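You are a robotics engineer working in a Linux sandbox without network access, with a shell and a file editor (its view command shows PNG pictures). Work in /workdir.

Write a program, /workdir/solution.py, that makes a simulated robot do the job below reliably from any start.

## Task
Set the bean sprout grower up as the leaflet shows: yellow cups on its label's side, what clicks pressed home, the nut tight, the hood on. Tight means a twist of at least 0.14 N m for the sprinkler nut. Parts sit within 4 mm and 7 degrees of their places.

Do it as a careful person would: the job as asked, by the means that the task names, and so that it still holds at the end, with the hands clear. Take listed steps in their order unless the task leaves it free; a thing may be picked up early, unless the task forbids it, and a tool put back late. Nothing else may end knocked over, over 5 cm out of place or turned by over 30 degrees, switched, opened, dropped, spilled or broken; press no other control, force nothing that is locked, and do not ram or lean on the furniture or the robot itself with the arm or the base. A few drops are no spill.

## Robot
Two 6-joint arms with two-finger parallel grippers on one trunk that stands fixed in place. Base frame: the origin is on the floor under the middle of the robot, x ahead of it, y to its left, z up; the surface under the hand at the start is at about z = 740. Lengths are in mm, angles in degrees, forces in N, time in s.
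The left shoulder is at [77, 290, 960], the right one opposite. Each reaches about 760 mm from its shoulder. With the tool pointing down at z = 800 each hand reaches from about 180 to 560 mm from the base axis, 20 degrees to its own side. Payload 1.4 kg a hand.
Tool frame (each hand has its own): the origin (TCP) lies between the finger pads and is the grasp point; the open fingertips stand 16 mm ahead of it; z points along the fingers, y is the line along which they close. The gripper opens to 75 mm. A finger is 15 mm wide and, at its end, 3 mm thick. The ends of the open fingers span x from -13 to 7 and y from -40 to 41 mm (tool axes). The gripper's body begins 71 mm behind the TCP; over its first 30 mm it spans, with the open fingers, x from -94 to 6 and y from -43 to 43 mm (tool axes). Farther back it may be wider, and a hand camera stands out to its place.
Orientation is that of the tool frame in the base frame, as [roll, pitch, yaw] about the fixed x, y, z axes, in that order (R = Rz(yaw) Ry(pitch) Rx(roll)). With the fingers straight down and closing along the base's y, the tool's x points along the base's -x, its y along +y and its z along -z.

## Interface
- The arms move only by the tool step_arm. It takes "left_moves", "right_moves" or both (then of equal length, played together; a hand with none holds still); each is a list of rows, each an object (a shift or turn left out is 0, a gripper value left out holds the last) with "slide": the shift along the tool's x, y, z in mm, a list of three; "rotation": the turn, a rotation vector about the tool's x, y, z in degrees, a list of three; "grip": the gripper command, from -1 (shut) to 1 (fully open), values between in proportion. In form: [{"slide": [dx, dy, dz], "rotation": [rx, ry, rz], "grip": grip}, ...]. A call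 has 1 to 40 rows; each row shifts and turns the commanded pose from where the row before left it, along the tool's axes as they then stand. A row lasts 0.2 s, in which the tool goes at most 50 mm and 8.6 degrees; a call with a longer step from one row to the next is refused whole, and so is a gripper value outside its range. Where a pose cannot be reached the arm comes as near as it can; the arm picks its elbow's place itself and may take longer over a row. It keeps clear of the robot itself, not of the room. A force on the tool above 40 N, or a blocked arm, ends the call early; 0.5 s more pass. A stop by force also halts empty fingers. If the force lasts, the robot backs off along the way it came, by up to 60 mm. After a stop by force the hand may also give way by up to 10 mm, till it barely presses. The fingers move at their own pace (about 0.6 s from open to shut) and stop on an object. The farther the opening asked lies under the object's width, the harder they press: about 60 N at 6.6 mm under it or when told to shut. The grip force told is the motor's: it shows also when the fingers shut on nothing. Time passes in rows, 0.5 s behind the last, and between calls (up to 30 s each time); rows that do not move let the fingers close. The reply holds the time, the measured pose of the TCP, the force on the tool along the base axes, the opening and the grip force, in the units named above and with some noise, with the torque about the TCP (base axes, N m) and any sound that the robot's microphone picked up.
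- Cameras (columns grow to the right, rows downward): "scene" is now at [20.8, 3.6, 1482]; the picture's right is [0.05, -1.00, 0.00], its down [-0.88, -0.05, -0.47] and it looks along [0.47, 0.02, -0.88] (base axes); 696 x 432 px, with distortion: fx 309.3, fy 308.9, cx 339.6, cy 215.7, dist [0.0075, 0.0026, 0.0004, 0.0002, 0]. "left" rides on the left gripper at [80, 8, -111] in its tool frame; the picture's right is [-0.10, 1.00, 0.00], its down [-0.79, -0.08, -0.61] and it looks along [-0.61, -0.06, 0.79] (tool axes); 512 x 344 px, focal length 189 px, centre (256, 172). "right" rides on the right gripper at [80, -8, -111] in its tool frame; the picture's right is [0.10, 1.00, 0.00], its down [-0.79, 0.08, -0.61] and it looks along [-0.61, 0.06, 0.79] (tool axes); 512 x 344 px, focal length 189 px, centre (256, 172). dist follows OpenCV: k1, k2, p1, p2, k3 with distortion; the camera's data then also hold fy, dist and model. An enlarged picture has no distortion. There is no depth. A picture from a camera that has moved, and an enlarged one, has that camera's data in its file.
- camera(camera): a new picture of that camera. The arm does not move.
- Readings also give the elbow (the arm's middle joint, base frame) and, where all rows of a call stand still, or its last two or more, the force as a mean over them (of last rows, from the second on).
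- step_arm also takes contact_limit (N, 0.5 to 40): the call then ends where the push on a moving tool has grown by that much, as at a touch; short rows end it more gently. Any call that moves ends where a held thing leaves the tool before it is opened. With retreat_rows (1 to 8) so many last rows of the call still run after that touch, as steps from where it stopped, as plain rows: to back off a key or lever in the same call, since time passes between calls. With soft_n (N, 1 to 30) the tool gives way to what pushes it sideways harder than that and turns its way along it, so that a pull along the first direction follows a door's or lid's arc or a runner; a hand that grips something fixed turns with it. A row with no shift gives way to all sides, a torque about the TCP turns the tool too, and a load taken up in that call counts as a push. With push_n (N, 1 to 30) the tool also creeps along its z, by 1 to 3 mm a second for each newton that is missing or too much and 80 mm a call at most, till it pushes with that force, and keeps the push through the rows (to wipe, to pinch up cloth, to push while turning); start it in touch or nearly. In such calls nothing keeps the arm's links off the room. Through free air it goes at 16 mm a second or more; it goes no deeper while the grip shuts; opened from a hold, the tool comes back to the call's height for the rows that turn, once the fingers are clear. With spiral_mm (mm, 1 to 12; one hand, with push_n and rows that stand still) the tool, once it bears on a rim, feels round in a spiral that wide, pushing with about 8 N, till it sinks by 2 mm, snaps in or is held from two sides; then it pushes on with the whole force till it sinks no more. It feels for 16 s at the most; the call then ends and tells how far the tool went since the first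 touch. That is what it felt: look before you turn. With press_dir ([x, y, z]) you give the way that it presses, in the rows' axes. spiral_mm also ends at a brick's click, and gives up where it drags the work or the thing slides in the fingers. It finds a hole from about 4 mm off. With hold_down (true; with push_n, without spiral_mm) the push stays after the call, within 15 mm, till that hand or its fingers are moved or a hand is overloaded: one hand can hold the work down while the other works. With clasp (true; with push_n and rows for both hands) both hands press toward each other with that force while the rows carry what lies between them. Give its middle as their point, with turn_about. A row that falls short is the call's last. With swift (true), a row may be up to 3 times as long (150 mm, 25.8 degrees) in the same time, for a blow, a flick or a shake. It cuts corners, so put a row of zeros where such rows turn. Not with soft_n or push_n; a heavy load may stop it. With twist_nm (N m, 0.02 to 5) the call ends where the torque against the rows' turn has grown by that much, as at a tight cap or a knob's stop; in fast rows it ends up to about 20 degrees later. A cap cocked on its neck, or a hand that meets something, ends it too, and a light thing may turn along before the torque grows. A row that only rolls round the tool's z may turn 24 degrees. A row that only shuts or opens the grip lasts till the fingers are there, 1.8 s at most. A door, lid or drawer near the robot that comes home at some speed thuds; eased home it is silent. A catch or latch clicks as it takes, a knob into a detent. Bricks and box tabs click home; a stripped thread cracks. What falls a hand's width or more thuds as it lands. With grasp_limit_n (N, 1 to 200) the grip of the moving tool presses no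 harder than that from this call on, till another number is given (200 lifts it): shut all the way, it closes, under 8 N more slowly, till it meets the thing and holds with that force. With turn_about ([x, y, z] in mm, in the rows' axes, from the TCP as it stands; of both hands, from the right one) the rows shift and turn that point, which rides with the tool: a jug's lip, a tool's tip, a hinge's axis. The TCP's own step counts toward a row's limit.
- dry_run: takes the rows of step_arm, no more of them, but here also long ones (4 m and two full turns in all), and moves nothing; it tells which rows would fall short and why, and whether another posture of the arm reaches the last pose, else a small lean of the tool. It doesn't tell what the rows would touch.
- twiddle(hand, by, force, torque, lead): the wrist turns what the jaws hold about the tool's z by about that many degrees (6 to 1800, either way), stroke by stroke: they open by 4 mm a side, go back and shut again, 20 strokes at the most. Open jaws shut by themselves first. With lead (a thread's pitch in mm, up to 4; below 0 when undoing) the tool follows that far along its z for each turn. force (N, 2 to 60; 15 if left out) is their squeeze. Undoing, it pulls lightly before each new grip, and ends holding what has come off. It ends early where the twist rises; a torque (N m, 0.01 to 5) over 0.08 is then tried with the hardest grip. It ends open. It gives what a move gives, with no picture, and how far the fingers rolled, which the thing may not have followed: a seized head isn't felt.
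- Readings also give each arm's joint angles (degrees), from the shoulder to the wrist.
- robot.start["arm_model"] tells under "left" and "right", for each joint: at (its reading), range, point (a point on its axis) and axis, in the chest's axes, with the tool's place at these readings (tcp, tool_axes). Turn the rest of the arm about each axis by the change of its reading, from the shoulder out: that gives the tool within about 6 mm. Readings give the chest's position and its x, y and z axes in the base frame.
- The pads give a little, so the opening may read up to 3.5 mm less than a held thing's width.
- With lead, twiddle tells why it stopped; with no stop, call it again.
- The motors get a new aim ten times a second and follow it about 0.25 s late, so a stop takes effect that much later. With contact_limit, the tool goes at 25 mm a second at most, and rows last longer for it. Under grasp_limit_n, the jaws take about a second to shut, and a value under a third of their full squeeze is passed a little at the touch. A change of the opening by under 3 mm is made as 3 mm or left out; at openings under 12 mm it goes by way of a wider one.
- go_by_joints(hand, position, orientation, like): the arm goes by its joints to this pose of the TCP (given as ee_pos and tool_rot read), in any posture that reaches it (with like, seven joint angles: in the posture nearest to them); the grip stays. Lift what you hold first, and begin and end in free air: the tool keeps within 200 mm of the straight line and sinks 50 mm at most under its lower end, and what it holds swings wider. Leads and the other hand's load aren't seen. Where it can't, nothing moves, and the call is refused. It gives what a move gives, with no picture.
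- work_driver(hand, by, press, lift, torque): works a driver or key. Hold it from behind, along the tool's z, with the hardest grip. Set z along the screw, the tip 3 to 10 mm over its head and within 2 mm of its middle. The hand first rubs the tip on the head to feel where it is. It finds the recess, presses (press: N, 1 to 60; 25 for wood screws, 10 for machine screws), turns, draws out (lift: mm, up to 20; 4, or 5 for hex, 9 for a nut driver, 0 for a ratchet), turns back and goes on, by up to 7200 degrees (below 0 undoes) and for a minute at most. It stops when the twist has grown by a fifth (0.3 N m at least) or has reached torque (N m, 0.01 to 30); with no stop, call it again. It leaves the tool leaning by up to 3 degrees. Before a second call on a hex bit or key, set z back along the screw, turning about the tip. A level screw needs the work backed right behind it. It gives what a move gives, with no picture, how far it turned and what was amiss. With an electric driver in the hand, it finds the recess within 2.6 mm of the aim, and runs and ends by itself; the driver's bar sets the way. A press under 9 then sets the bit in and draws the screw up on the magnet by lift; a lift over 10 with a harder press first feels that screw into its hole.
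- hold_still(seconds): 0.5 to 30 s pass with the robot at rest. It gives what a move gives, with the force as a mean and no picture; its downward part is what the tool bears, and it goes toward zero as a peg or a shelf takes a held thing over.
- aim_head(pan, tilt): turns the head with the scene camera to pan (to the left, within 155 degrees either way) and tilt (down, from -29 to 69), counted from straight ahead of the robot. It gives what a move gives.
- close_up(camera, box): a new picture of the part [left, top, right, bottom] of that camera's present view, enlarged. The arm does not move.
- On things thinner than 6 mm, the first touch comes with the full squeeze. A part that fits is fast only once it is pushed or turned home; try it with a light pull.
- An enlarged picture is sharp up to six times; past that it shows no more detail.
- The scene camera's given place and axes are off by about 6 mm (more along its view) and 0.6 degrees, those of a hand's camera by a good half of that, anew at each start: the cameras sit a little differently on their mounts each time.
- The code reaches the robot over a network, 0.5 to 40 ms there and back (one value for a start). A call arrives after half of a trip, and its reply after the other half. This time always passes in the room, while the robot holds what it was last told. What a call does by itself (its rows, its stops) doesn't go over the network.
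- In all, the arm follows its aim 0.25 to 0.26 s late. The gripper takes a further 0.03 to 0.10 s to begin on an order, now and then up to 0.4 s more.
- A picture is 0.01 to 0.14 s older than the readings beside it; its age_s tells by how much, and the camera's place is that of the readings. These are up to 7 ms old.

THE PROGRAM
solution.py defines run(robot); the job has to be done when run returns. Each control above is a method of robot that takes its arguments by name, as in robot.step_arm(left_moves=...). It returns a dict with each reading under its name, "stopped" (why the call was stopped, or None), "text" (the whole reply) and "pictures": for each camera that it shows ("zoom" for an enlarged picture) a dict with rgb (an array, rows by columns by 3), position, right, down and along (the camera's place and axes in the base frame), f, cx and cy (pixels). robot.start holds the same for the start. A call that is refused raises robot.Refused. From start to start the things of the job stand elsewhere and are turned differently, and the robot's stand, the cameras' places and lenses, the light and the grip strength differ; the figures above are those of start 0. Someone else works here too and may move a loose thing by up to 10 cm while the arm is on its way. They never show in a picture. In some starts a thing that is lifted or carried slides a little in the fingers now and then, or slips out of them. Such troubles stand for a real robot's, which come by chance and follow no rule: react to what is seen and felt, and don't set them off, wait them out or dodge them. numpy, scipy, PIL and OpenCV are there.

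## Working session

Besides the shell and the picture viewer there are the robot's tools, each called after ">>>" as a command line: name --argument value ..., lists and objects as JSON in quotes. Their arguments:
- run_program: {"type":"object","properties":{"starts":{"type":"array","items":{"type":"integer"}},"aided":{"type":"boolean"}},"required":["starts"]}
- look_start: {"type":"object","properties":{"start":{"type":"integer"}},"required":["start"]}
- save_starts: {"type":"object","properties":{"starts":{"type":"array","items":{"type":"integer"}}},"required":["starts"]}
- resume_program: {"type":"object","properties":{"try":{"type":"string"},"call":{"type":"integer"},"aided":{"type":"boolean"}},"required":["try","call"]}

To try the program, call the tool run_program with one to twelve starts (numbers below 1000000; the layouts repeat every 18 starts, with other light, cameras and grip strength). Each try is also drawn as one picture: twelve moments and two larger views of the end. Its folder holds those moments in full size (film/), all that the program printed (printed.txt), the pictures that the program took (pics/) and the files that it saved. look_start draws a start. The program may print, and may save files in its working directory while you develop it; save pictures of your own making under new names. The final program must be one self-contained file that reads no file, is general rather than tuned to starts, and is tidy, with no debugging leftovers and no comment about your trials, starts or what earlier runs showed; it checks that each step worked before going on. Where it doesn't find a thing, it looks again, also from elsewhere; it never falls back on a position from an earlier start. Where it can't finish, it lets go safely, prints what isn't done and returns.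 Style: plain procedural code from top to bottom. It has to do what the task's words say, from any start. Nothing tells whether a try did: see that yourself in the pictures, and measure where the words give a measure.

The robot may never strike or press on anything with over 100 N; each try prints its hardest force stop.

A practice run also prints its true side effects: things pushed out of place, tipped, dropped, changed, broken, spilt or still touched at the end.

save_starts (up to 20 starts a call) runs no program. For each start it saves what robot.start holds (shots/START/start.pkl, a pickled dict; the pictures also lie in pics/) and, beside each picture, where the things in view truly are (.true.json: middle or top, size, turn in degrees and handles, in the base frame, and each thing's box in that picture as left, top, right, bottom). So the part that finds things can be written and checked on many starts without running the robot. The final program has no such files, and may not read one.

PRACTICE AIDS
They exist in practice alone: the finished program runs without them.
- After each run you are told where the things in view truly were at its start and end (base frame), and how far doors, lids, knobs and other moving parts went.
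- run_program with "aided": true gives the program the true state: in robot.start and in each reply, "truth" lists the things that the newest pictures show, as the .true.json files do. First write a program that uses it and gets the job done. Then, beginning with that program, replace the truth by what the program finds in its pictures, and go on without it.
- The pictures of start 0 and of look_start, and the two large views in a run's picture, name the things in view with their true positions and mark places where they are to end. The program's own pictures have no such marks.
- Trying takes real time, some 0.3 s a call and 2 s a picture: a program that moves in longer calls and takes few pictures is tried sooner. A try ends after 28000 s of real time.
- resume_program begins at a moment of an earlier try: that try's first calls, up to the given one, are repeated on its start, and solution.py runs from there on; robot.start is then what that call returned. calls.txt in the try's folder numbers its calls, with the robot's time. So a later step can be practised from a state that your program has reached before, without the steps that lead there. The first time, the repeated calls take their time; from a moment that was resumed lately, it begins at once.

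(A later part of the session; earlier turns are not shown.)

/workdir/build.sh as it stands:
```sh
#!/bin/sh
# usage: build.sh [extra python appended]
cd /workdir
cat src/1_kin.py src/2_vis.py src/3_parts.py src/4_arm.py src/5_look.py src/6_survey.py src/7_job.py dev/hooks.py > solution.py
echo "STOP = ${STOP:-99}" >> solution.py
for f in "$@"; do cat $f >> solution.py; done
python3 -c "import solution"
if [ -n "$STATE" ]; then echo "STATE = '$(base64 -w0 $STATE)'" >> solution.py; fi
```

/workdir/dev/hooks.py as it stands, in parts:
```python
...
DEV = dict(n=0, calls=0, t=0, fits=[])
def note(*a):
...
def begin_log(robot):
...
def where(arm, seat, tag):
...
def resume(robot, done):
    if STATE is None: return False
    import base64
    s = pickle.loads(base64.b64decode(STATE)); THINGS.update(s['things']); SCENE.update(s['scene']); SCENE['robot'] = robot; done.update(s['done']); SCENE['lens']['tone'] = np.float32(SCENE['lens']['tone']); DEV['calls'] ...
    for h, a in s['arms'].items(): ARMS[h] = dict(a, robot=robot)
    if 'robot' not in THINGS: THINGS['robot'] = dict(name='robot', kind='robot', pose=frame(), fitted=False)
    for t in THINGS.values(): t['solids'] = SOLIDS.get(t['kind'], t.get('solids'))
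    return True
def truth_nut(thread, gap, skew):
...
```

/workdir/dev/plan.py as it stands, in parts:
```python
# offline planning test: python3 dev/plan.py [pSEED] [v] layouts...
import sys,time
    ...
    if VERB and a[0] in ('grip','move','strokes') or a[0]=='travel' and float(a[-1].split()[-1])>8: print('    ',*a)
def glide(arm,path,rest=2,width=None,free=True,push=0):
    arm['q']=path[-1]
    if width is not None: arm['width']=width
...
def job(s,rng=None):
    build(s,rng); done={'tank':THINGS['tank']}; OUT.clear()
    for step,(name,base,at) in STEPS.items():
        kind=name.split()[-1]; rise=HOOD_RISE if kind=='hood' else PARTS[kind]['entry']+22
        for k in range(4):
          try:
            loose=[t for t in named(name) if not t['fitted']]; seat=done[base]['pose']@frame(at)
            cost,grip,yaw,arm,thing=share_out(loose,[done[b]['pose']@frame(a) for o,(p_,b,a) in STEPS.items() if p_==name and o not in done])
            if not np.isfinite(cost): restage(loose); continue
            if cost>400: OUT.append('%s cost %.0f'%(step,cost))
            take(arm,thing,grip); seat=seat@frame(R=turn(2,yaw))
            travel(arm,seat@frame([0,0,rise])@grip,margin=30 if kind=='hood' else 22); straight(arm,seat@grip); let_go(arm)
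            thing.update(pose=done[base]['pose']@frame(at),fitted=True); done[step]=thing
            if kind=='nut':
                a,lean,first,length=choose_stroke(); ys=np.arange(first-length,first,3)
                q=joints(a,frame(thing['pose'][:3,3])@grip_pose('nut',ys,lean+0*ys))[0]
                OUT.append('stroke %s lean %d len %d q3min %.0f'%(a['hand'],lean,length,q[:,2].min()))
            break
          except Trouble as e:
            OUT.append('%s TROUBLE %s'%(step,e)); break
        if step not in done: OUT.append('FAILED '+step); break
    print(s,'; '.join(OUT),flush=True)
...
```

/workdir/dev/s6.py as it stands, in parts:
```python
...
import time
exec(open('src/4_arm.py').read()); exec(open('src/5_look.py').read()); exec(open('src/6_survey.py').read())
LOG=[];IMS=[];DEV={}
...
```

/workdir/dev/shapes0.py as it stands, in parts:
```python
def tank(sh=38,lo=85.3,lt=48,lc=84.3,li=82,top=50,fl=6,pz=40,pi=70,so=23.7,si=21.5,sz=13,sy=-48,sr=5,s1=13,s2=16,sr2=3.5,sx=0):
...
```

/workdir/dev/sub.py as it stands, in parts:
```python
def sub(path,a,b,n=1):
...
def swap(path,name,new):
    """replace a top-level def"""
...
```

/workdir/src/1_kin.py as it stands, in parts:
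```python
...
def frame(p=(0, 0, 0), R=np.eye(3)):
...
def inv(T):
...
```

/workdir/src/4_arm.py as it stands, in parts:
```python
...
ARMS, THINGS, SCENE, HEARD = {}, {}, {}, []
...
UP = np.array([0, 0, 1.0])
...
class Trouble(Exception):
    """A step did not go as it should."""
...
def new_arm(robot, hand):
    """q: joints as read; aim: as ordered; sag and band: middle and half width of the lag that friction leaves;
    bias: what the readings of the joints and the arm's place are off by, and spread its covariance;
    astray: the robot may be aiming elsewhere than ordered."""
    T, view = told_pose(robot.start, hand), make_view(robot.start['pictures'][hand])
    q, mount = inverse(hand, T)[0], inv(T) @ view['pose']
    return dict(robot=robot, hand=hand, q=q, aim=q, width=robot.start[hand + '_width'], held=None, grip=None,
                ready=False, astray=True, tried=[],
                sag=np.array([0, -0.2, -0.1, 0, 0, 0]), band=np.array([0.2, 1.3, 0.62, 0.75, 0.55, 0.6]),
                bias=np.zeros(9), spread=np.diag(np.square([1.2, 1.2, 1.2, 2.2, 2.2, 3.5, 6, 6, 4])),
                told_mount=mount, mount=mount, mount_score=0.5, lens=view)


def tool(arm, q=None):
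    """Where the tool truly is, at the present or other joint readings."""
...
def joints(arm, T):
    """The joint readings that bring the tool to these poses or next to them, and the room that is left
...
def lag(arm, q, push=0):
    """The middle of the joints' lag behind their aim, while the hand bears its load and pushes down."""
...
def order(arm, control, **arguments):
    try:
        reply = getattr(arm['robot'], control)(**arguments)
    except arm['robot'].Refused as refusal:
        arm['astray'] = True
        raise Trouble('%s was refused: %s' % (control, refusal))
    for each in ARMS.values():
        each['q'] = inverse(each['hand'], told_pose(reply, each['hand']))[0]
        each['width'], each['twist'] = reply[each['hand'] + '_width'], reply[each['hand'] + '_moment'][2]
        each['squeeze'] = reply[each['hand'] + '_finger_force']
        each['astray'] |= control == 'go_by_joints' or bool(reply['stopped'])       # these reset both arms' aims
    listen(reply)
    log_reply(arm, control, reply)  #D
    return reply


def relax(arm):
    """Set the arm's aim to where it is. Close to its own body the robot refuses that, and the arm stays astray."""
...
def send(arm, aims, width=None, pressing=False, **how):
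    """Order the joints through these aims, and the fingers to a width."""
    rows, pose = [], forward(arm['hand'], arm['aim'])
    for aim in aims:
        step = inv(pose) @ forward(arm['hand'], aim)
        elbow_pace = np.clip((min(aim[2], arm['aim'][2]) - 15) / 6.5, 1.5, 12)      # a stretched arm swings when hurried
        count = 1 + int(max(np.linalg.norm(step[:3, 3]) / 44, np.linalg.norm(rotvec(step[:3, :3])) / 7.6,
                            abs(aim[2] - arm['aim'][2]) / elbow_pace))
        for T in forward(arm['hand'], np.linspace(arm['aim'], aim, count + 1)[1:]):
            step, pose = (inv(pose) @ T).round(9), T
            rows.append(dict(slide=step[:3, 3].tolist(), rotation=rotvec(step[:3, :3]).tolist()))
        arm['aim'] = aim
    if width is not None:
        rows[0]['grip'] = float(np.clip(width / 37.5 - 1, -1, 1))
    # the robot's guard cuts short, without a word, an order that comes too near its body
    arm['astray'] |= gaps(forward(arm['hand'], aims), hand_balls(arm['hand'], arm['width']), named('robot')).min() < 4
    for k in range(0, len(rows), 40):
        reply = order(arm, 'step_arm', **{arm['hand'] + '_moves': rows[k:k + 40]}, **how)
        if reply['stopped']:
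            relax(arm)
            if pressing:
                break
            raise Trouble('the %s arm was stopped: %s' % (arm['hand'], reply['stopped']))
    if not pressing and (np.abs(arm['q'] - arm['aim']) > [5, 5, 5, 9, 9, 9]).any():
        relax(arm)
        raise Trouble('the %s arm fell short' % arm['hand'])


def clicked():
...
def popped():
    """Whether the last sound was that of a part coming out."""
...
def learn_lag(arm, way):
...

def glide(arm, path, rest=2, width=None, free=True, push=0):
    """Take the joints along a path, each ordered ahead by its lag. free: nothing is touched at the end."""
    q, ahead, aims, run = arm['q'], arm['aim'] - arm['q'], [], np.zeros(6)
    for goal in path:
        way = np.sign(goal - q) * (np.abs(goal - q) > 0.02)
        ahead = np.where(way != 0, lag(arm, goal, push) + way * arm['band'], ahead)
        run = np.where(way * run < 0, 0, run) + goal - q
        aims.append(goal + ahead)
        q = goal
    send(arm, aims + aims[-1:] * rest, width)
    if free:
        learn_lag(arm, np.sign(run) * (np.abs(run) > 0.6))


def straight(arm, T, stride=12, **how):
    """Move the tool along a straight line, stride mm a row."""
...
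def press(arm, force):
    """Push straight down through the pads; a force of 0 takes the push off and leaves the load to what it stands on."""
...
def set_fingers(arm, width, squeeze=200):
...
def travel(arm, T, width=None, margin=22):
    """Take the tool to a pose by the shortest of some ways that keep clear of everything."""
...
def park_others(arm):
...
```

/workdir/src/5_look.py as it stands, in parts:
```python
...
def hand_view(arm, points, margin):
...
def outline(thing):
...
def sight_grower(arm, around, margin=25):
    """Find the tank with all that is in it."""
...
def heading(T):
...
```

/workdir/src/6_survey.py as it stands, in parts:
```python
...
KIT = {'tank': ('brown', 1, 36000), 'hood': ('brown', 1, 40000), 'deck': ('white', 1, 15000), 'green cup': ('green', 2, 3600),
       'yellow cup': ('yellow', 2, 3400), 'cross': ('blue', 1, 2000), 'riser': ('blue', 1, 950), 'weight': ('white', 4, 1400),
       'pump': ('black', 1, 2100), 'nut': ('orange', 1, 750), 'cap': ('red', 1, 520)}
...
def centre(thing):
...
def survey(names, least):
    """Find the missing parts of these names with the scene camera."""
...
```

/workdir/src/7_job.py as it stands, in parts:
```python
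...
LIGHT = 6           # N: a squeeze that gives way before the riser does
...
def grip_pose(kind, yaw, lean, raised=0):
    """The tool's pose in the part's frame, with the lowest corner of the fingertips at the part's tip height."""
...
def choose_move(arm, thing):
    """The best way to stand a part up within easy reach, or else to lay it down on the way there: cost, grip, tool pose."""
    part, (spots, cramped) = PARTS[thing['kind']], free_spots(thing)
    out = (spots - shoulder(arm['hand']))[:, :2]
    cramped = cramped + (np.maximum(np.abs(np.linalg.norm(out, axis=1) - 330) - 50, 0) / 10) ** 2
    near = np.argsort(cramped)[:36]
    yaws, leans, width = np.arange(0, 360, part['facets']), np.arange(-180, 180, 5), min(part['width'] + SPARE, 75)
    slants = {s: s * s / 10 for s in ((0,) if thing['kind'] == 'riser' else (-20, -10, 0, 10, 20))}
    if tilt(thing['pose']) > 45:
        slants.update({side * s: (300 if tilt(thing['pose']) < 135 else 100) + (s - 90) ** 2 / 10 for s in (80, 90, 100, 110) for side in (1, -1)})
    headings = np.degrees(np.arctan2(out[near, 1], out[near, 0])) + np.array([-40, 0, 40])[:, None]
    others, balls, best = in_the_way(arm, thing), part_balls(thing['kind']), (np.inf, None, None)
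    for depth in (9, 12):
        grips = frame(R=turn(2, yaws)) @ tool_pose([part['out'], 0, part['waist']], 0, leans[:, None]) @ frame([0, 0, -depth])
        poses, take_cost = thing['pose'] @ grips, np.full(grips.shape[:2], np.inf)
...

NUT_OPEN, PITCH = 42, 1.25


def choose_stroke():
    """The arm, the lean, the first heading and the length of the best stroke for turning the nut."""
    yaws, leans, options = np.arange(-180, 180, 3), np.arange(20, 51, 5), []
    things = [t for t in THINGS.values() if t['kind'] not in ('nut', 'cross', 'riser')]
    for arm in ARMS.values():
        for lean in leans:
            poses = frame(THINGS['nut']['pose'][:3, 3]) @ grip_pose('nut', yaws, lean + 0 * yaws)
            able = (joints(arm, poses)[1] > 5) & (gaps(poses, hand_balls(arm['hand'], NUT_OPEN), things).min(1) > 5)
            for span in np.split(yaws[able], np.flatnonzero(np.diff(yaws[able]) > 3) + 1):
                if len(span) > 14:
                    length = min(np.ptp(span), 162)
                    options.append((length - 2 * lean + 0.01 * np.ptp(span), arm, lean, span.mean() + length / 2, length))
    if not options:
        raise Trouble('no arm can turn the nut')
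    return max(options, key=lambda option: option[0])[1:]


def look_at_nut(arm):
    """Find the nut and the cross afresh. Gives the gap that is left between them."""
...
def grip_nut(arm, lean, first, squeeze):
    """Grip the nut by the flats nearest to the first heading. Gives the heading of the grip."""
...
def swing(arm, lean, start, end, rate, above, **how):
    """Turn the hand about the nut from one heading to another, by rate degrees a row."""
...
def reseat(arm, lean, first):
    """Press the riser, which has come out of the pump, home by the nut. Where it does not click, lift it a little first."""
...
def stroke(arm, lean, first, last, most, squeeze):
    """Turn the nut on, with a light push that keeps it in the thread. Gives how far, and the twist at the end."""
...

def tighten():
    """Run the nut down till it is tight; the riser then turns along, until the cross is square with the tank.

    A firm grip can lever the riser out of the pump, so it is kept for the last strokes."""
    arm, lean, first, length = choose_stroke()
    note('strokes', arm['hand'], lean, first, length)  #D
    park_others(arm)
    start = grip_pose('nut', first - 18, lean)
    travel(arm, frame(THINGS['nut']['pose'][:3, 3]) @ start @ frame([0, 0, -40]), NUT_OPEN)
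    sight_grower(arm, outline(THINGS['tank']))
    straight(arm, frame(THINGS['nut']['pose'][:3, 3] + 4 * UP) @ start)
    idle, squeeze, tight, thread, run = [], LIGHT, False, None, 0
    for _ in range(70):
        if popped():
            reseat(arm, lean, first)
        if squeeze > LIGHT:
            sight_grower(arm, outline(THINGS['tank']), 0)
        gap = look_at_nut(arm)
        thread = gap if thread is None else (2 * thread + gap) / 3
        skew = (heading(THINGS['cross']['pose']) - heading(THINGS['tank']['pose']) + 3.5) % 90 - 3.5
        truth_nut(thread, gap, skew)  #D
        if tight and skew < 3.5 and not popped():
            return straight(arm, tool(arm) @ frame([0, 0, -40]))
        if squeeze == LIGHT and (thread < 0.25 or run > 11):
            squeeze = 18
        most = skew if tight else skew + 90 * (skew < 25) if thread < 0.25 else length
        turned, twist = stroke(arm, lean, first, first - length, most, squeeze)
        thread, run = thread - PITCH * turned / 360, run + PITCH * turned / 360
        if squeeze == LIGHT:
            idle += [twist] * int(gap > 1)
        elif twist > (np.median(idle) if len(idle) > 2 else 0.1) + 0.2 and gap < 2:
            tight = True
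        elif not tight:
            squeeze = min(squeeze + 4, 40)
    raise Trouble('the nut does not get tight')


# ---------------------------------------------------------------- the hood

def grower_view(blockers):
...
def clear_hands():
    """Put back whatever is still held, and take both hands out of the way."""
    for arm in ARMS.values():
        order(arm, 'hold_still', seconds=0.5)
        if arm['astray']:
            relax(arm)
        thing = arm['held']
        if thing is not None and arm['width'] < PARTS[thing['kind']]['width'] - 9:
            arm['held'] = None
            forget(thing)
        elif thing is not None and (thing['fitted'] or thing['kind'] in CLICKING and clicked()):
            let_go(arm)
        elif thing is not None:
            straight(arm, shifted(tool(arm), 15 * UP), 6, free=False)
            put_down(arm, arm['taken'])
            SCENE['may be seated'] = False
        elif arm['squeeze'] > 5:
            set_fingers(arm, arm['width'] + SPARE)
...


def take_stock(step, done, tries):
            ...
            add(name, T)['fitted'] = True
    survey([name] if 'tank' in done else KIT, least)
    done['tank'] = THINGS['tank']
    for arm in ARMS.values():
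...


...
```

```bash
cd /workdir; ls runs/044_start63/state*nut*; sed -n 625,640p runs/044_start63/calls.txt; cat > dev/x7.py <<'E'

def state(arm, tag):
    hand_view(arm, outline(THINGS['cross']), 5)
    d = {t['name'][-4:]: t for t in DEV.get('truth', [])}
    note('STATE', tag, HEARD[-1:], 'nut', d[' nut']['yaw'], 'riser', d['pipe']['yaw'], 'cross', d['ross']['yaw'], 'rel', (d[' nut']['yaw'] - d['pipe']['yaw'] + 180) % 360 - 180, d[' nut']['centre'], 'tank', d.get('tank', {}).get('yaw'))
def run(robot):
    begin_log(robot); done = {}
    resume(robot, done)
    arm, lean, first, length = choose_stroke()
    order(arm, 'hold_still', seconds=0.5); relax(arm)
    THINGS['nut']['pose'][2, 3] = THINGS['cross']['pose'][2, 3] + 10.6
    sight_grower(arm, outline(THINGS['tank']))
    plan = [(6, 7, 140, 0), (12, 2.5, 80, 0.08), (18, 2.5, 80, 0.08), (18, 2.5, 60, 0.08), (18, 2.5, 60, 0.12), (18, 2.5, 60, 0.12), (18, 2.5, 60, 0.16), (18, 2.5, 60, 0.2), (18, 2.5, 60, 0.25), (18, 2.5, 60, 0.3),
            (25, 2.5, 60, 0.3), (25, 4, 60, 0.3), (25, 7, 60, 0.3), (25, 1, 30, 0.12), (25, 1, 30, 0.2), (25, 7, 60, 0.4), (35, 7, 60, 0.5)]
    for S, rate, by, limit in plan:
        if popped(): reseat(arm, lean, first)
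        gap = look_at_nut(arm); state(arm, 'gap %.2f' % gap)
        yaw = grip_nut(arm, lean, first, S)
        yaws = np.linspace(yaw, yaw - by, 2 + int(by / rate))[1:]
        path = joints(arm, frame(THINGS['nut']['pose'][:3, 3] + 1.2 * UP) @ grip_pose('nut', yaws, lean + 0 * yaws))[0]
        q, ahead, aims = arm['q'], arm['aim'] - arm['q'], []
        for goal in path:
            way = np.sign(goal - q) * (np.abs(goal - q) > 0.02)
            ahead = np.where(way != 0, lag(arm, goal, 2) + way * arm['band'], ahead); aims.append(goal + ahead); q = goal
        h0, t0, m0 = heading(tool(arm) @ inv(grip_pose('nut', 0, lean))), DEV['t'], arm['twist']
        first_reply = []
        old = globals()['log_reply']
        globals()['log_reply'] = lambda a, c, r: (first_reply.append(r), old(a, c, r))
        send(arm, aims, pressing=True, **(dict(twist_nm=limit) if limit else {}))
        globals()['log_reply'] = old
        r = first_reply[0]; h1 = heading(tool(arm) @ inv(grip_pose('nut', 0, lean)))
        note('STROKE S', S, 'rate', rate, 'by', by, 'limit', limit, 'turned %.1f in %.1f s' % (h0 - h1, r['t'] - t0), 'm0', m0, 'moment', r[arm['hand'] + '_moment'], 'w', r[arm['hand'] + '_width'], r['stopped'])
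        press(arm, 0)
        state(arm, 'held')
        set_fingers(arm, NUT_OPEN)
        swing(arm, lean, h1, first - 18, 7, 3)
    state(arm, 'end')
E
STATE=$(ls runs/044_start63/state*nuton.pkl) ./build.sh dev/x7.py
```

```text
runs/044_start63/state_0512_nuton.pkl
runs/044_start63/state_0687_nut.pkl
625 1046.9 s step_arm
626 1052.1 s step_arm
627 1052.1 s close_up
628 1054.0 s step_arm
629 1055.6 s step_arm
630 1060.5 s step_arm
631 1061.8 s step_arm
632 1062.8 s step_arm
633 1067.9 s step_arm
634 1067.9 s close_up
635 1070.2 s step_arm
636 1071.7 s step_arm
637 1077.1 s step_arm
638 1078.5 s step_arm
639 1079.4 s step_arm
640 1084.5 s step_arm
```

>>> resume_program --try "044_start63" --call 633 --aided true

```text
start 63: the program ran to its end; ended at 1338 s after 185 calls; force stops 0; side effects: none; picture: runs/046_start63/film.png
truly, at the start (base frame, mm): cup deck middle [430.0, 125.0, 764.0], turned -90.0 degrees; soybean cup middle [304.0, 370.0, 767.0], turned -95.0 degrees; bean weight middle [306.0, 67.0, 764.0], turned 12.0 degrees; soybean cup middle [255.0, -260.0, 776.0], turned -90.0 degrees; bean weight middle [288.0, -15.0, 764.0], turned -141.0 degrees; mung bean cup middle [255.0, -350.0, 776.0], turned -90.0 degrees; bean weight middle [255.0, -99.0, 764.0], turned -90.0 degrees; mung bean cup middle [255.0, 140.0, 776.0], turned -90.0 degrees; bean weight middle [255.0, -176.0, 764.0], turned -90.0 degrees; sprinkler cross middle [255.0, -455.0, 762.0], turned -90.0 degrees; smoked hood middle [430.0, -322.0, 813.0], turned -90.0 degrees; drain cap middle [454.0, -535.0, 751.0], turned -13.0 degrees; water pump middle [467.0, 272.0, 764.0], turned 46.0 degrees; riser pipe middle [400.0, 262.0, 802.0], turned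 -90.0 degrees; sprinkler nut middle [386.0, -521.0, 750.0], turned 130.0 degrees; sprouter tank middle [430.0, -100.0, 774.0], turned -90.0 degrees
truly, at the end (base frame, mm): cup deck middle [429.0, -101.0, 804.0], turned -90.0 degrees; soybean cup middle [388.0, -60.0, 809.0], turned 174.0 degrees; bean weight middle [388.0, -61.0, 837.0], turned 3.0 degrees; soybean cup middle [388.0, -142.0, 809.0], turned -118.0 degrees; bean weight middle [469.0, -59.0, 837.0], turned 175.0 degrees; mung bean cup middle [469.0, -140.0, 809.0], turned -21.0 degrees; bean weight middle [388.0, -142.0, 837.0], turned -130.0 degrees; mung bean cup middle [468.0, -60.0, 809.0], turned -106.0 degrees; bean weight middle [470.0, -139.0, 837.0], turned -135.0 degrees; sprinkler cross middle [430.0, -99.0, 862.0], turned -112.0 degrees; smoked hood middle [430.0, -322.0, 813.0], turned -90.0 degrees; water pump middle [430.0, -100.0, 770.0], turned 0.0 degrees; riser pipe middle [430.0, -100.0, 829.0], turned 114.0 degrees; sprinkler nut middle [430.0, -100.0, 875.0], turned -40.0 degrees; sprouter tank middle [430.0, -100.0, 774.0], turned -90.0 degrees; grey sprouter board middle [370.0, -100.0, 754.0], turned -90.0 degrees
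```

```bash
cd /workdir; grep -E "STATE|STROKE|heard" runs/046_start63/trace.txt | sed -E 's/ +/ /g; s/; the commanded pose is now the measured one//' | cut -c1-230
```

```text
[517 1070s] STATE gap 0.06 [] nut -165.0 riser 151.0 cross -74.0 rel 44.0 [430.0, -100.0, 875.0] tank -90.0
[520 1080s] STROKE S 6 rate 7 by 140 limit 0 turned 138.5 in 4.9 s m0 -0.05 moment [-0.01, 0.04, 0.02] w 29.4 None
[522 1082s] STATE held [] nut 56.0 riser 146.0 cross -79.0 rel -90.0 [430.0, -100.0, 875.0] tank -90.0
[526 1087s] STATE gap -0.36 [] nut 56.0 riser 146.0 cross -79.0 rel -90.0 [430.0, -100.0, 875.0] tank -90.0
[532 1102s] STROKE S 12 rate 2.5 by 80 limit 0.08 turned 39.9 in 7.0 s m0 0.0 moment [0.01, -0.05, -0.03] w 27.6 stopped in row 18 (right hand): the torque grew by the amount asked
[534 1103s] STATE held [] nut 14.0 riser 125.0 cross -100.0 rel -111.0 [430.0, -100.0, 875.0] tank -90.0
[538 1107s] STATE gap -0.51 [] nut 14.0 riser 125.0 cross -100.0 rel -111.0 [430.0, -100.0, 875.0] tank -90.0
[544 1116s] STROKE S 18 rate 2.5 by 80 limit 0.08 turned 7.3 in 2.1 s m0 0.0 moment [0.02, -0.02, 0.02] w 29.1 stopped in row 4 (right hand): the torque grew by the amount asked
[546 1117s] STATE held [] nut 7.0 riser 119.0 cross -106.0 rel -112.0 [430.0, -100.0, 875.0] tank -90.0
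[550 1119s] STATE gap -0.51 [] nut 7.0 riser 119.0 cross -106.0 rel -112.0 [430.0, -100.0, 875.0] tank -90.0
[555 1126s] STROKE S 18 rate 2.5 by 60 limit 0.08 turned 2.6 in 1.1 s m0 -0.02 moment [0.01, 0.08, -0.1] w 29.4 stopped in row 3 (right hand): the torque grew by the amount asked
[557 1127s] STATE held [] nut 5.0 riser 118.0 cross -107.0 rel -113.0 [430.0, -100.0, 875.0] tank -90.0
[561 1130s] STATE gap -0.56 [] nut 5.0 riser 118.0 cross -107.0 rel -113.0 [430.0, -100.0, 875.0] tank -90.0
[565 1144s] STROKE S 18 rate 2.5 by 60 limit 0.12 turned 60.7 in 9.8 s m0 -0.01 moment [-0.04, 0.07, 0.04] w 27.3 None
[567 1146s] STATE held [] nut -35.0 riser 78.0 cross -147.0 rel -113.0 [430.0, -100.0, 875.0] tank -90.0
[571 1149s] STATE gap -0.32 [] nut -35.0 riser 78.0 cross -147.0 rel -113.0 [430.0, -100.0, 875.0] tank -90.0
[576 1162s] STROKE S 18 rate 2.5 by 60 limit 0.12 turned 46.4 in 8.0 s m0 0.02 moment [0.02, -0.04, -0.09] w 27.3 stopped in row 22 (right hand): the torque grew by the amount asked
[578 1164s] STATE held [] nut -69.0 riser 50.0 cross -175.0 rel -119.0 [430.0, -100.0, 875.0] tank -90.0
[582 1167s] STATE gap -0.17 [] nut -69.0 riser 50.0 cross -175.0 rel -119.0 [430.0, -100.0, 875.0] tank -90.0
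[586 1175s] STROKE S 18 rate 2.5 by 60 limit 0.16 turned 23.7 in 4.1 s m0 -0.05 moment [0.04, -0.02, -0.09] w 27.3 stopped in row 12 (right hand): the torque grew by the amount asked
[588 1176s] STATE held [] nut -88.0 riser 34.0 cross 169.0 rel -122.0 [430.0, -100.0, 875.0] tank -90.0
[592 1179s] STATE gap 0.01 [] nut -88.0 riser 34.0 cross 169.0 rel -122.0 [430.0, -100.0, 875.0] tank -90.0
[598 1195s] STROKE S 18 rate 2.5 by 60 limit 0.2 turned 59.2 in 8.4 s m0 -0.05 moment [0.06, 0.06, 0.1] w 27.6 None
[600 1196s] STATE held [] nut -142.0 riser -14.0 cross 121.0 rel -128.0 [430.0, -100.0, 875.0] tank -90.0
[604 1201s] STATE gap 0.53 [] nut -142.0 riser -14.0 cross 121.0 rel -128.0 [430.0, -100.0, 875.0] tank -90.0
[609 1215s] STROKE S 18 rate 2.5 by 60 limit 0.25 turned 58.4 in 8.4 s m0 0.05 moment [0.04, 0.01, 0.12] w 29.1 None
[611 1216s] STATE held [] nut 166.0 riser -66.0 cross 69.0 rel -128.0 [430.0, -100.0, 875.0] tank -90.0
[615 1220s] STATE gap 0.71 [] nut 166.0 riser -66.0 cross 69.0 rel -128.0 [430.0, -100.0, 875.0] tank -90.0
[618 1231s] STROKE S 18 rate 2.5 by 60 limit 0.3 turned 59.1 in 7.3 s m0 0.05 moment [-0.04, 0.03, 0.09] w 27.3 None
[620 1233s] STATE held [] nut 129.0 riser -102.0 cross 33.0 rel -129.0 [430.0, -100.0, 875.0] tank -90.0
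[624 1237s] STATE gap 0.60 [] nut 129.0 riser -102.0 cross 33.0 rel -129.0 [430.0, -100.0, 875.0] tank -90.0
[627 1249s] STROKE S 25 rate 2.5 by 60 limit 0.3 turned 58.2 in 8.0 s m0 0.02 moment [0.12, 0.04, 0.23] w 27.3 None
[629 1250s] STATE held [] nut 84.0 riser -145.0 cross -10.0 rel -131.0 [430.0, -100.0, 875.0] tank -90.0
[633 1254s] STATE gap 0.31 [] nut 84.0 riser -145.0 cross -10.0 rel -131.0 [430.0, -100.0, 875.0] tank -90.0
[638 1261s] STROKE S 25 rate 4 by 60 limit 0.3 turned 5.0 in 1.3 s m0 -0.03 moment [-0.02, 0.1, -0.19] w 27.3 stopped in row 4 (right hand): the torque grew by the amount asked
[640 1262s] STATE held [] nut 77.0 riser -148.0 cross -13.0 rel -135.0 [430.0, -100.0, 875.0] tank -90.0
[644 1265s] STATE gap 0.79 [] nut 77.0 riser -148.0 cross -13.0 rel -135.0 [430.0, -100.0, 875.0] tank -90.0
[650 1272s] STROKE S 25 rate 7 by 60 limit 0.3 turned 5.3 in 1.2 s m0 -0.01 moment [0.03, -0.01, -0.19] w 27.3 stopped in row 4 (right hand): the torque grew by the amount asked
[652 1274s] STATE held [] nut 68.0 riser -153.0 cross -18.0 rel -139.0 [430.0, -100.0, 875.0] tank -90.0
[656 1276s] STATE gap 0.15 [] nut 68.0 riser -153.0 cross -18.0 rel -139.0 [430.0, -100.0, 875.0] tank -90.0
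[660 1290s] STROKE S 25 rate 1 by 30 limit 0.12 turned 29.6 in 9.6 s m0 0.07 moment [0.09, 0.08, 0.03] w 27.3 None
[662 1291s] STATE held [] nut 36.0 riser 175.0 cross -50.0 rel -139.0 [430.0, -100.0, 875.0] tank -90.0
[666 1294s] STATE gap -0.06 [] nut 36.0 riser 175.0 cross -50.0 rel -139.0 [430.0, -100.0, 875.0] tank -90.0
[670 1309s] STROKE S 25 rate 1 by 30 limit 0.2 turned 29.5 in 10.1 s m0 0.0 moment [0.0, 0.03, 0.04] w 28.8 None
[672 1310s] STATE held [] nut 6.0 riser 145.0 cross -80.0 rel -139.0 [430.0, -100.0, 875.0] tank -90.0
[676 1313s] STATE gap -0.40 [] nut 6.0 riser 145.0 cross -80.0 rel -139.0 [430.0, -100.0, 875.0] tank -90.0
[682 1324s] STROKE S 25 rate 7 by 60 limit 0.4 turned 58.1 in 3.6 s m0 0.06 moment [0.02, 0.11, 0.25] w 27.0 None
[684 1325s] STATE held [] nut -28.0 riser 120.0 cross -105.0 rel -148.0 [430.0, -100.0, 875.0] tank -90.0
[688 1328s] STATE gap 0.03 [] nut -28.0 riser 120.0 cross -105.0 rel -148.0 [430.0, -100.0, 875.0] tank -90.0
[692 1334s] STROKE S 35 rate 7 by 60 limit 0.5 turned 27.3 in 2.0 s m0 -0.06 moment [0.16, 0.19, -0.39] w 26.7 stopped in row 7 (right hand): the torque grew by the amount asked
[694 1336s] STATE held [] nut -40.0 riser 114.0 cross -112.0 rel -154.0 [430.0, -100.0, 875.0] tank -90.0
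[697 1338s] STATE end [] nut -40.0 riser 114.0 cross -112.0 rel -154.0 [430.0, -100.0, 875.0] tank -90.0
```

```bash
cd /workdir; cp -r src src_v5
cat > /tmp/p.py <<'E'
exec(open('dev/sub.py').read())
A='src/4_arm.py'; J='src/7_job.py'
sub(A,'''    """Order the joints through these aims, and the fingers to a width."""''','''    """Order the joints through these aims, and the fingers to a width. When pressing, a stop is no trouble; its reason is given."""''')
sub(A,'''        rows[0]['grip'] = float(np.clip(width / 37.5 - 1, -1, 1))
''','''        rows[0]['grip'], arm['shut'] = float(np.clip(width / 37.5 - 1, -1, 1)), width == 0
''')
sub(A,'''            if pressing:
                break
''','''            if pressing:
                return reply['stopped']
''')
sub(A,'''        raise Trouble('the %s arm fell short' % arm['hand'])
''','''        raise Trouble('the %s arm fell short' % arm['hand'])
    return ''
''')
sub(A,"ready=False, astray=True, tried=[],","ready=False, astray=True, shut=False, tried=[],")
sub(A,'''        each['width'], each['twist'] = reply[each['hand'] + '_width'], reply[each['hand'] + '_moment'][2]
        each['squeeze'] = reply[each['hand'] + '_finger_force']
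''','''        each['width'] = reply[each['hand'] + '_width']
''')
sub(A,"def glide(arm, path, rest=2, width=None, free=True, push=0):","def glide(arm, path, rest=2, free=True, push=0, **how):")
sub(A,'''    send(arm, aims + aims[-1:] * rest, width)
    if free:
        learn_lag(arm, np.sign(run) * (np.abs(run) > 0.6))
''','''    stop = send(arm, aims + aims[-1:] * rest, **how)
    if free:
        learn_lag(arm, np.sign(run) * (np.abs(run) > 0.6))
    return stop
''')
sub(J,"elif arm['squeeze'] > 5:","elif arm['shut']:")
sub(J,"NUT_OPEN, PITCH = 42, 1.25\n","NUT_OPEN, PITCH = 42, 1.25\nTWIST = 0.26        # N m: well over the 0.14 that counts as tight\n")
swap(J,'swing','''def swung(arm, lean, yaw):
    """How far the hand has turned about the nut from a heading."""
    return heading(tool(arm) @ inv(grip_pose('nut', yaw, lean)))


def swing(arm, lean, end, rate, above, **how):
    """Turn the hand about the nut to a heading, by rate degrees a row."""
    left = swung(arm, lean, end)
    yaws = end + np.linspace(left, 0, 2 + int(abs(left) / rate))[1:]
    return glide(arm, joints(arm, frame(THINGS['nut']['pose'][:3, 3] + above * UP) @ grip_pose('nut', yaws, lean + 0 * yaws))[0], **how)
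''')
swap(J,'stroke','''def stroke(arm, lean, first, last, most, squeeze, rate, **how):
    """Turn the nut on, with a light push that keeps it in the thread. Gives how far, and why that was stopped."""
    yaw, stop = grip_nut(arm, lean, first, squeeze), ''
    if not popped():
        stop = swing(arm, lean, max(last, yaw - most), rate, 1.2, rest=0, free=False, push=2, pressing=True, **how)
    turned = -swung(arm, lean, yaw)
    note('stroke %.0f by %.0f squeeze %.1f w %.1f' % (yaw, turned, squeeze, arm['width']), stop[:70].split(': ')[-1], DEV['reply'][arm['hand'] + '_moment'][2])  #D
    press(arm, 0)
    set_fingers(arm, NUT_OPEN)
    swing(arm, lean, first - 18, 7, 3)
    return turned, stop
''')
swap(J,'tighten','''def tighten():
    """Run the nut down, twist it tight, and turn it on slowly with the riser until the cross is square with the tank.

    A firm grip can lever the riser out of the pump, so it is kept for the twist."""
    arm, lean, first, last = choose_stroke()
    note('strokes', arm['hand'], lean, first, first - last)  #D
    park_others(arm)
    start = grip_pose('nut', first - 18, lean)
    travel(arm, frame(THINGS['nut']['pose'][:3, 3]) @ start @ frame([0, 0, -40]), NUT_OPEN)
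    sight_grower(arm, outline(THINGS['tank']))
    straight(arm, frame(THINGS['nut']['pose'][:3, 3] + 4 * UP) @ start)
    thread, run, squeeze, twists = None, 0, LIGHT, 0
    for _ in range(70):
        if popped():
            reseat(arm, lean, first)
            twists = min(twists, 1)
        if squeeze > LIGHT:
            sight_grower(arm, outline(THINGS['tank']), 0)
        gap = look_at_nut(arm)
        thread = gap if thread is None else (2 * thread + gap) / 3
        skew = (heading(THINGS['cross']['pose']) - heading(THINGS['tank']['pose']) + 3.5) % 90 - 3.5
        truth_nut(thread, gap, skew)  #D
        if twists >= 2 and skew < 3.5:
            return straight(arm, tool(arm) @ frame([0, 0, -40]))
        if twists >= 2:
            stroke(arm, lean, first, last, 0.95 * skew, 14, 1.2)
        elif squeeze > LIGHT or thread < 0.15 or run > 11:
            squeeze = max(squeeze, 20)
            stop = stroke(arm, lean, first, last, 100, squeeze, 5, twist_nm=TWIST)[1]
            if 'torque' in stop and gap < 2:
                twists += 1
            else:
                squeeze = min(squeeze + 2, 36)
        else:
            turned, stop = stroke(arm, lean, first, last, 180, LIGHT, 7)
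            advance = PITCH * (turned + 90 * bool(stop)) / 360      # the nut slips from a light grip once it bears
            thread, run = thread - advance, run + advance
    raise Trouble('the nut does not get tight')
''')
sub(J,'"""The arm, the lean, the first heading and the length of the best stroke for turning the nut."""','"""The arm, the lean, and the first and last heading of the best stroke for turning the nut."""')
sub(J,"arm, lean, span.mean() + length / 2, length))","arm, lean, span.mean() + length / 2, span.mean() - length / 2))")
sub('dev/plan.py',"a,lean,first,length=choose_stroke();","a,lean,first,last=choose_stroke(); length=first-last;")
sub('dev/plan.py',"def glide(arm,path,rest=2,width=None,free=True,push=0):","def glide(arm,path,rest=2,width=None,**k):")
sub('dev/hooks.py',"ARMS[h] = dict(a, robot=robot)","ARMS[h] = dict(dict(shut=False), **a, robot=robot)")
sub(J,'''    survey([name] if 'tank' in done else KIT, least)
''','''    if tries % 4 < 3 or 'tank' not in done:     # else a closer look with a hand's camera may show what is amiss
        survey([name] if 'tank' in done else KIT, least)
''')
E
python3 /tmp/p.py; grep -n "arm\['squeeze'\]\|arm\['twist'\]\|advance" src/*.py dev/hooks.py
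```

```text
src/7_job.py:489:            advance = PITCH * (turned + 90 * bool(stop)) / 360      # the nut slips from a light grip once it bears
src/7_job.py:490:            thread, run = thread - advance, run + advance
src/7_job.py:637:def advance(step, done):
src/7_job.py:671:            advance(step, done)
```

```bash
cd /workdir; sed -i 's/            advance = PITCH/            onward = PITCH/; s/thread - advance, run + advance/thread - onward, run + onward/' src/7_job.py; (python3 dev/plan.py v 2 & python3 dev/plan.py p1 v 3; wait) | grep -v "grip " | cut -c1-250; ./build.sh
```

```text
     move left cap inf None None
     move right cap 352 (np.int64(-45), -20, np.int64(-25), 12, np.float64(279.493036409682)) [ 243.3 -513.9  763.4]
     move left weight 162 (np.int64(-45), -10, np.int64(-35), 12, np.float64(130.30804252810987)) [275.8 480.1 776.1]
     move right weight 122 (np.int64(-45), -10, np.int64(-35), 12, np.float64(102.43636679061304)) [ 240.5 -485.7  776.1]
     travel right [ 240.5 -485.7  798.1] len 724 lack 13.1
3 RESTAGE cap->[ 242. -513.] t0; RESTAGE weight->[ 240. -483.] t0; stroke right lean 20 len 162 q3min 56
     move left cap inf None None
     move right cap 160 (np.int64(70), 20, np.int64(50), 12, np.float64(95.23011817162397)) [ 381.9 -475.6  760.3]
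     move left weight 47 (np.int64(-45), -10, np.int64(-35), 9, np.float64(27.136037650876254)) [333.1 297.4 782.6]
     move right weight 58 (np.int64(-45), -10, np.int64(-35), 9, np.float64(42.02891400755364)) [ 301.6 -423.7  773.7]
2 RESTAGE cap->[ 387. -478.] t0; RESTAGE weight->[332. 298.] t0; stroke left lean 20 len 162 q3min 69
```

```bash
cd /workdir; cat > /tmp/p.py <<'E'
exec(open('dev/sub.py').read())
J='src/7_job.py'
sub(J,'''    near = np.argsort(cramped)[:36]
''','''    cramped = cramped + np.linalg.norm(spots - centre(thing), axis=1) / 20 + np.maximum(290 - spots[:, 0], 0) / 3
    near = np.argsort(cramped)[:36]
''')
E
python3 /tmp/p.py; (python3 dev/plan.py p2 v 2 16 9 & python3 dev/plan.py p1 v 3 17 15; wait) | grep -v "grip " | cut -c1-250; ./build.sh
```

```text
     move left cap inf None None
     move right cap 364 (np.int64(-45), -20, np.int64(-25), 12, np.float64(279.493036409682)) [ 300.8 -515.   763.4]
     move left weight 174 (np.int64(-45), -10, np.int64(-35), 12, np.float64(130.30804252810987)) [305.4 211.9 785.1]
     move right weight 151 (np.int64(-45), -10, np.int64(-35), 12, np.float64(102.43636679061304)) [ 275.8 -480.1  776.1]
3 RESTAGE cap->[ 301. -513.] t0; RESTAGE weight->[ 273. -480.] t0; stroke right lean 20 len 162 q3min 56
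     move left cap inf None None
     move right cap 162 (np.int64(70), 20, np.int64(50), 12, np.float64(94.92877022655784)) [ 381.9 -475.6  760.3]
     move left weight 141 (np.int64(-40), -10, np.int64(-30), 12, np.float64(119.92156141242953)) [334.3 242.2 785.6]
     move right weight 156 (np.int64(-45), -10, np.int64(-35), 12, np.float64(114.21694912739196)) [ 305.6 -418.7  776.1]
2 RESTAGE cap->[ 387. -478.] t0; RESTAGE weight->[332. 241.] t0; stroke left lean 20 len 162 q3min 71
     travel right [524.8   4.4 805.8] len 583 lack 10.0
     move left pump 197 (np.int64(50), 0, np.int64(50), 12, np.float64(177.2045822133871)) [352.8 534.3 774.7]
     move right pump inf None None
17 RESTAGE pump->[360. 540.] t0; stroke left lean 35 len 123 q3min 48
     move left pump 264 (np.int64(55), 0, np.int64(55), 12, np.float64(241.14783925575838)) [352.3 533.9 773.9]
     move right pump inf None None
16 RESTAGE pump->[360. 540.] t0; stroke left lean 35 len 123 q3min 46
     move left cap inf None None
     move right cap 289 (np.int64(-130), -110, np.int64(-20), 12, np.float64(98.2155874728175)) [ 330.9 -514.   764.3]
     move left cap inf None None
     move right cap 322 (np.int64(-60), -20, np.int64(-40), 12, np.float64(89.57960864003354)) [ 241.4 -457.6  761.8]
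15 RESTAGE cap->[ 330. -510.] t110; RESTAGE cap->[ 241. -453.] t0; stroke right lean 35 len 123 q3min 47
     move left cap inf None None
     move right cap 544 (np.int64(100), 100, np.int64(0), 12, np.float64(153.68400934612336)) [ 240. -570.  764.]
     move left cap inf None None
     move right cap 175 (np.int64(70), 20, np.int64(50), 12, np.float64(98.03743774443586)) [ 290.9 -568.7  760.2]
9 RESTAGE cap->[ 240. -570.] t100; RESTAGE cap->[ 297. -570.] t0; stroke right lean 20 len 162 q3min 78
```

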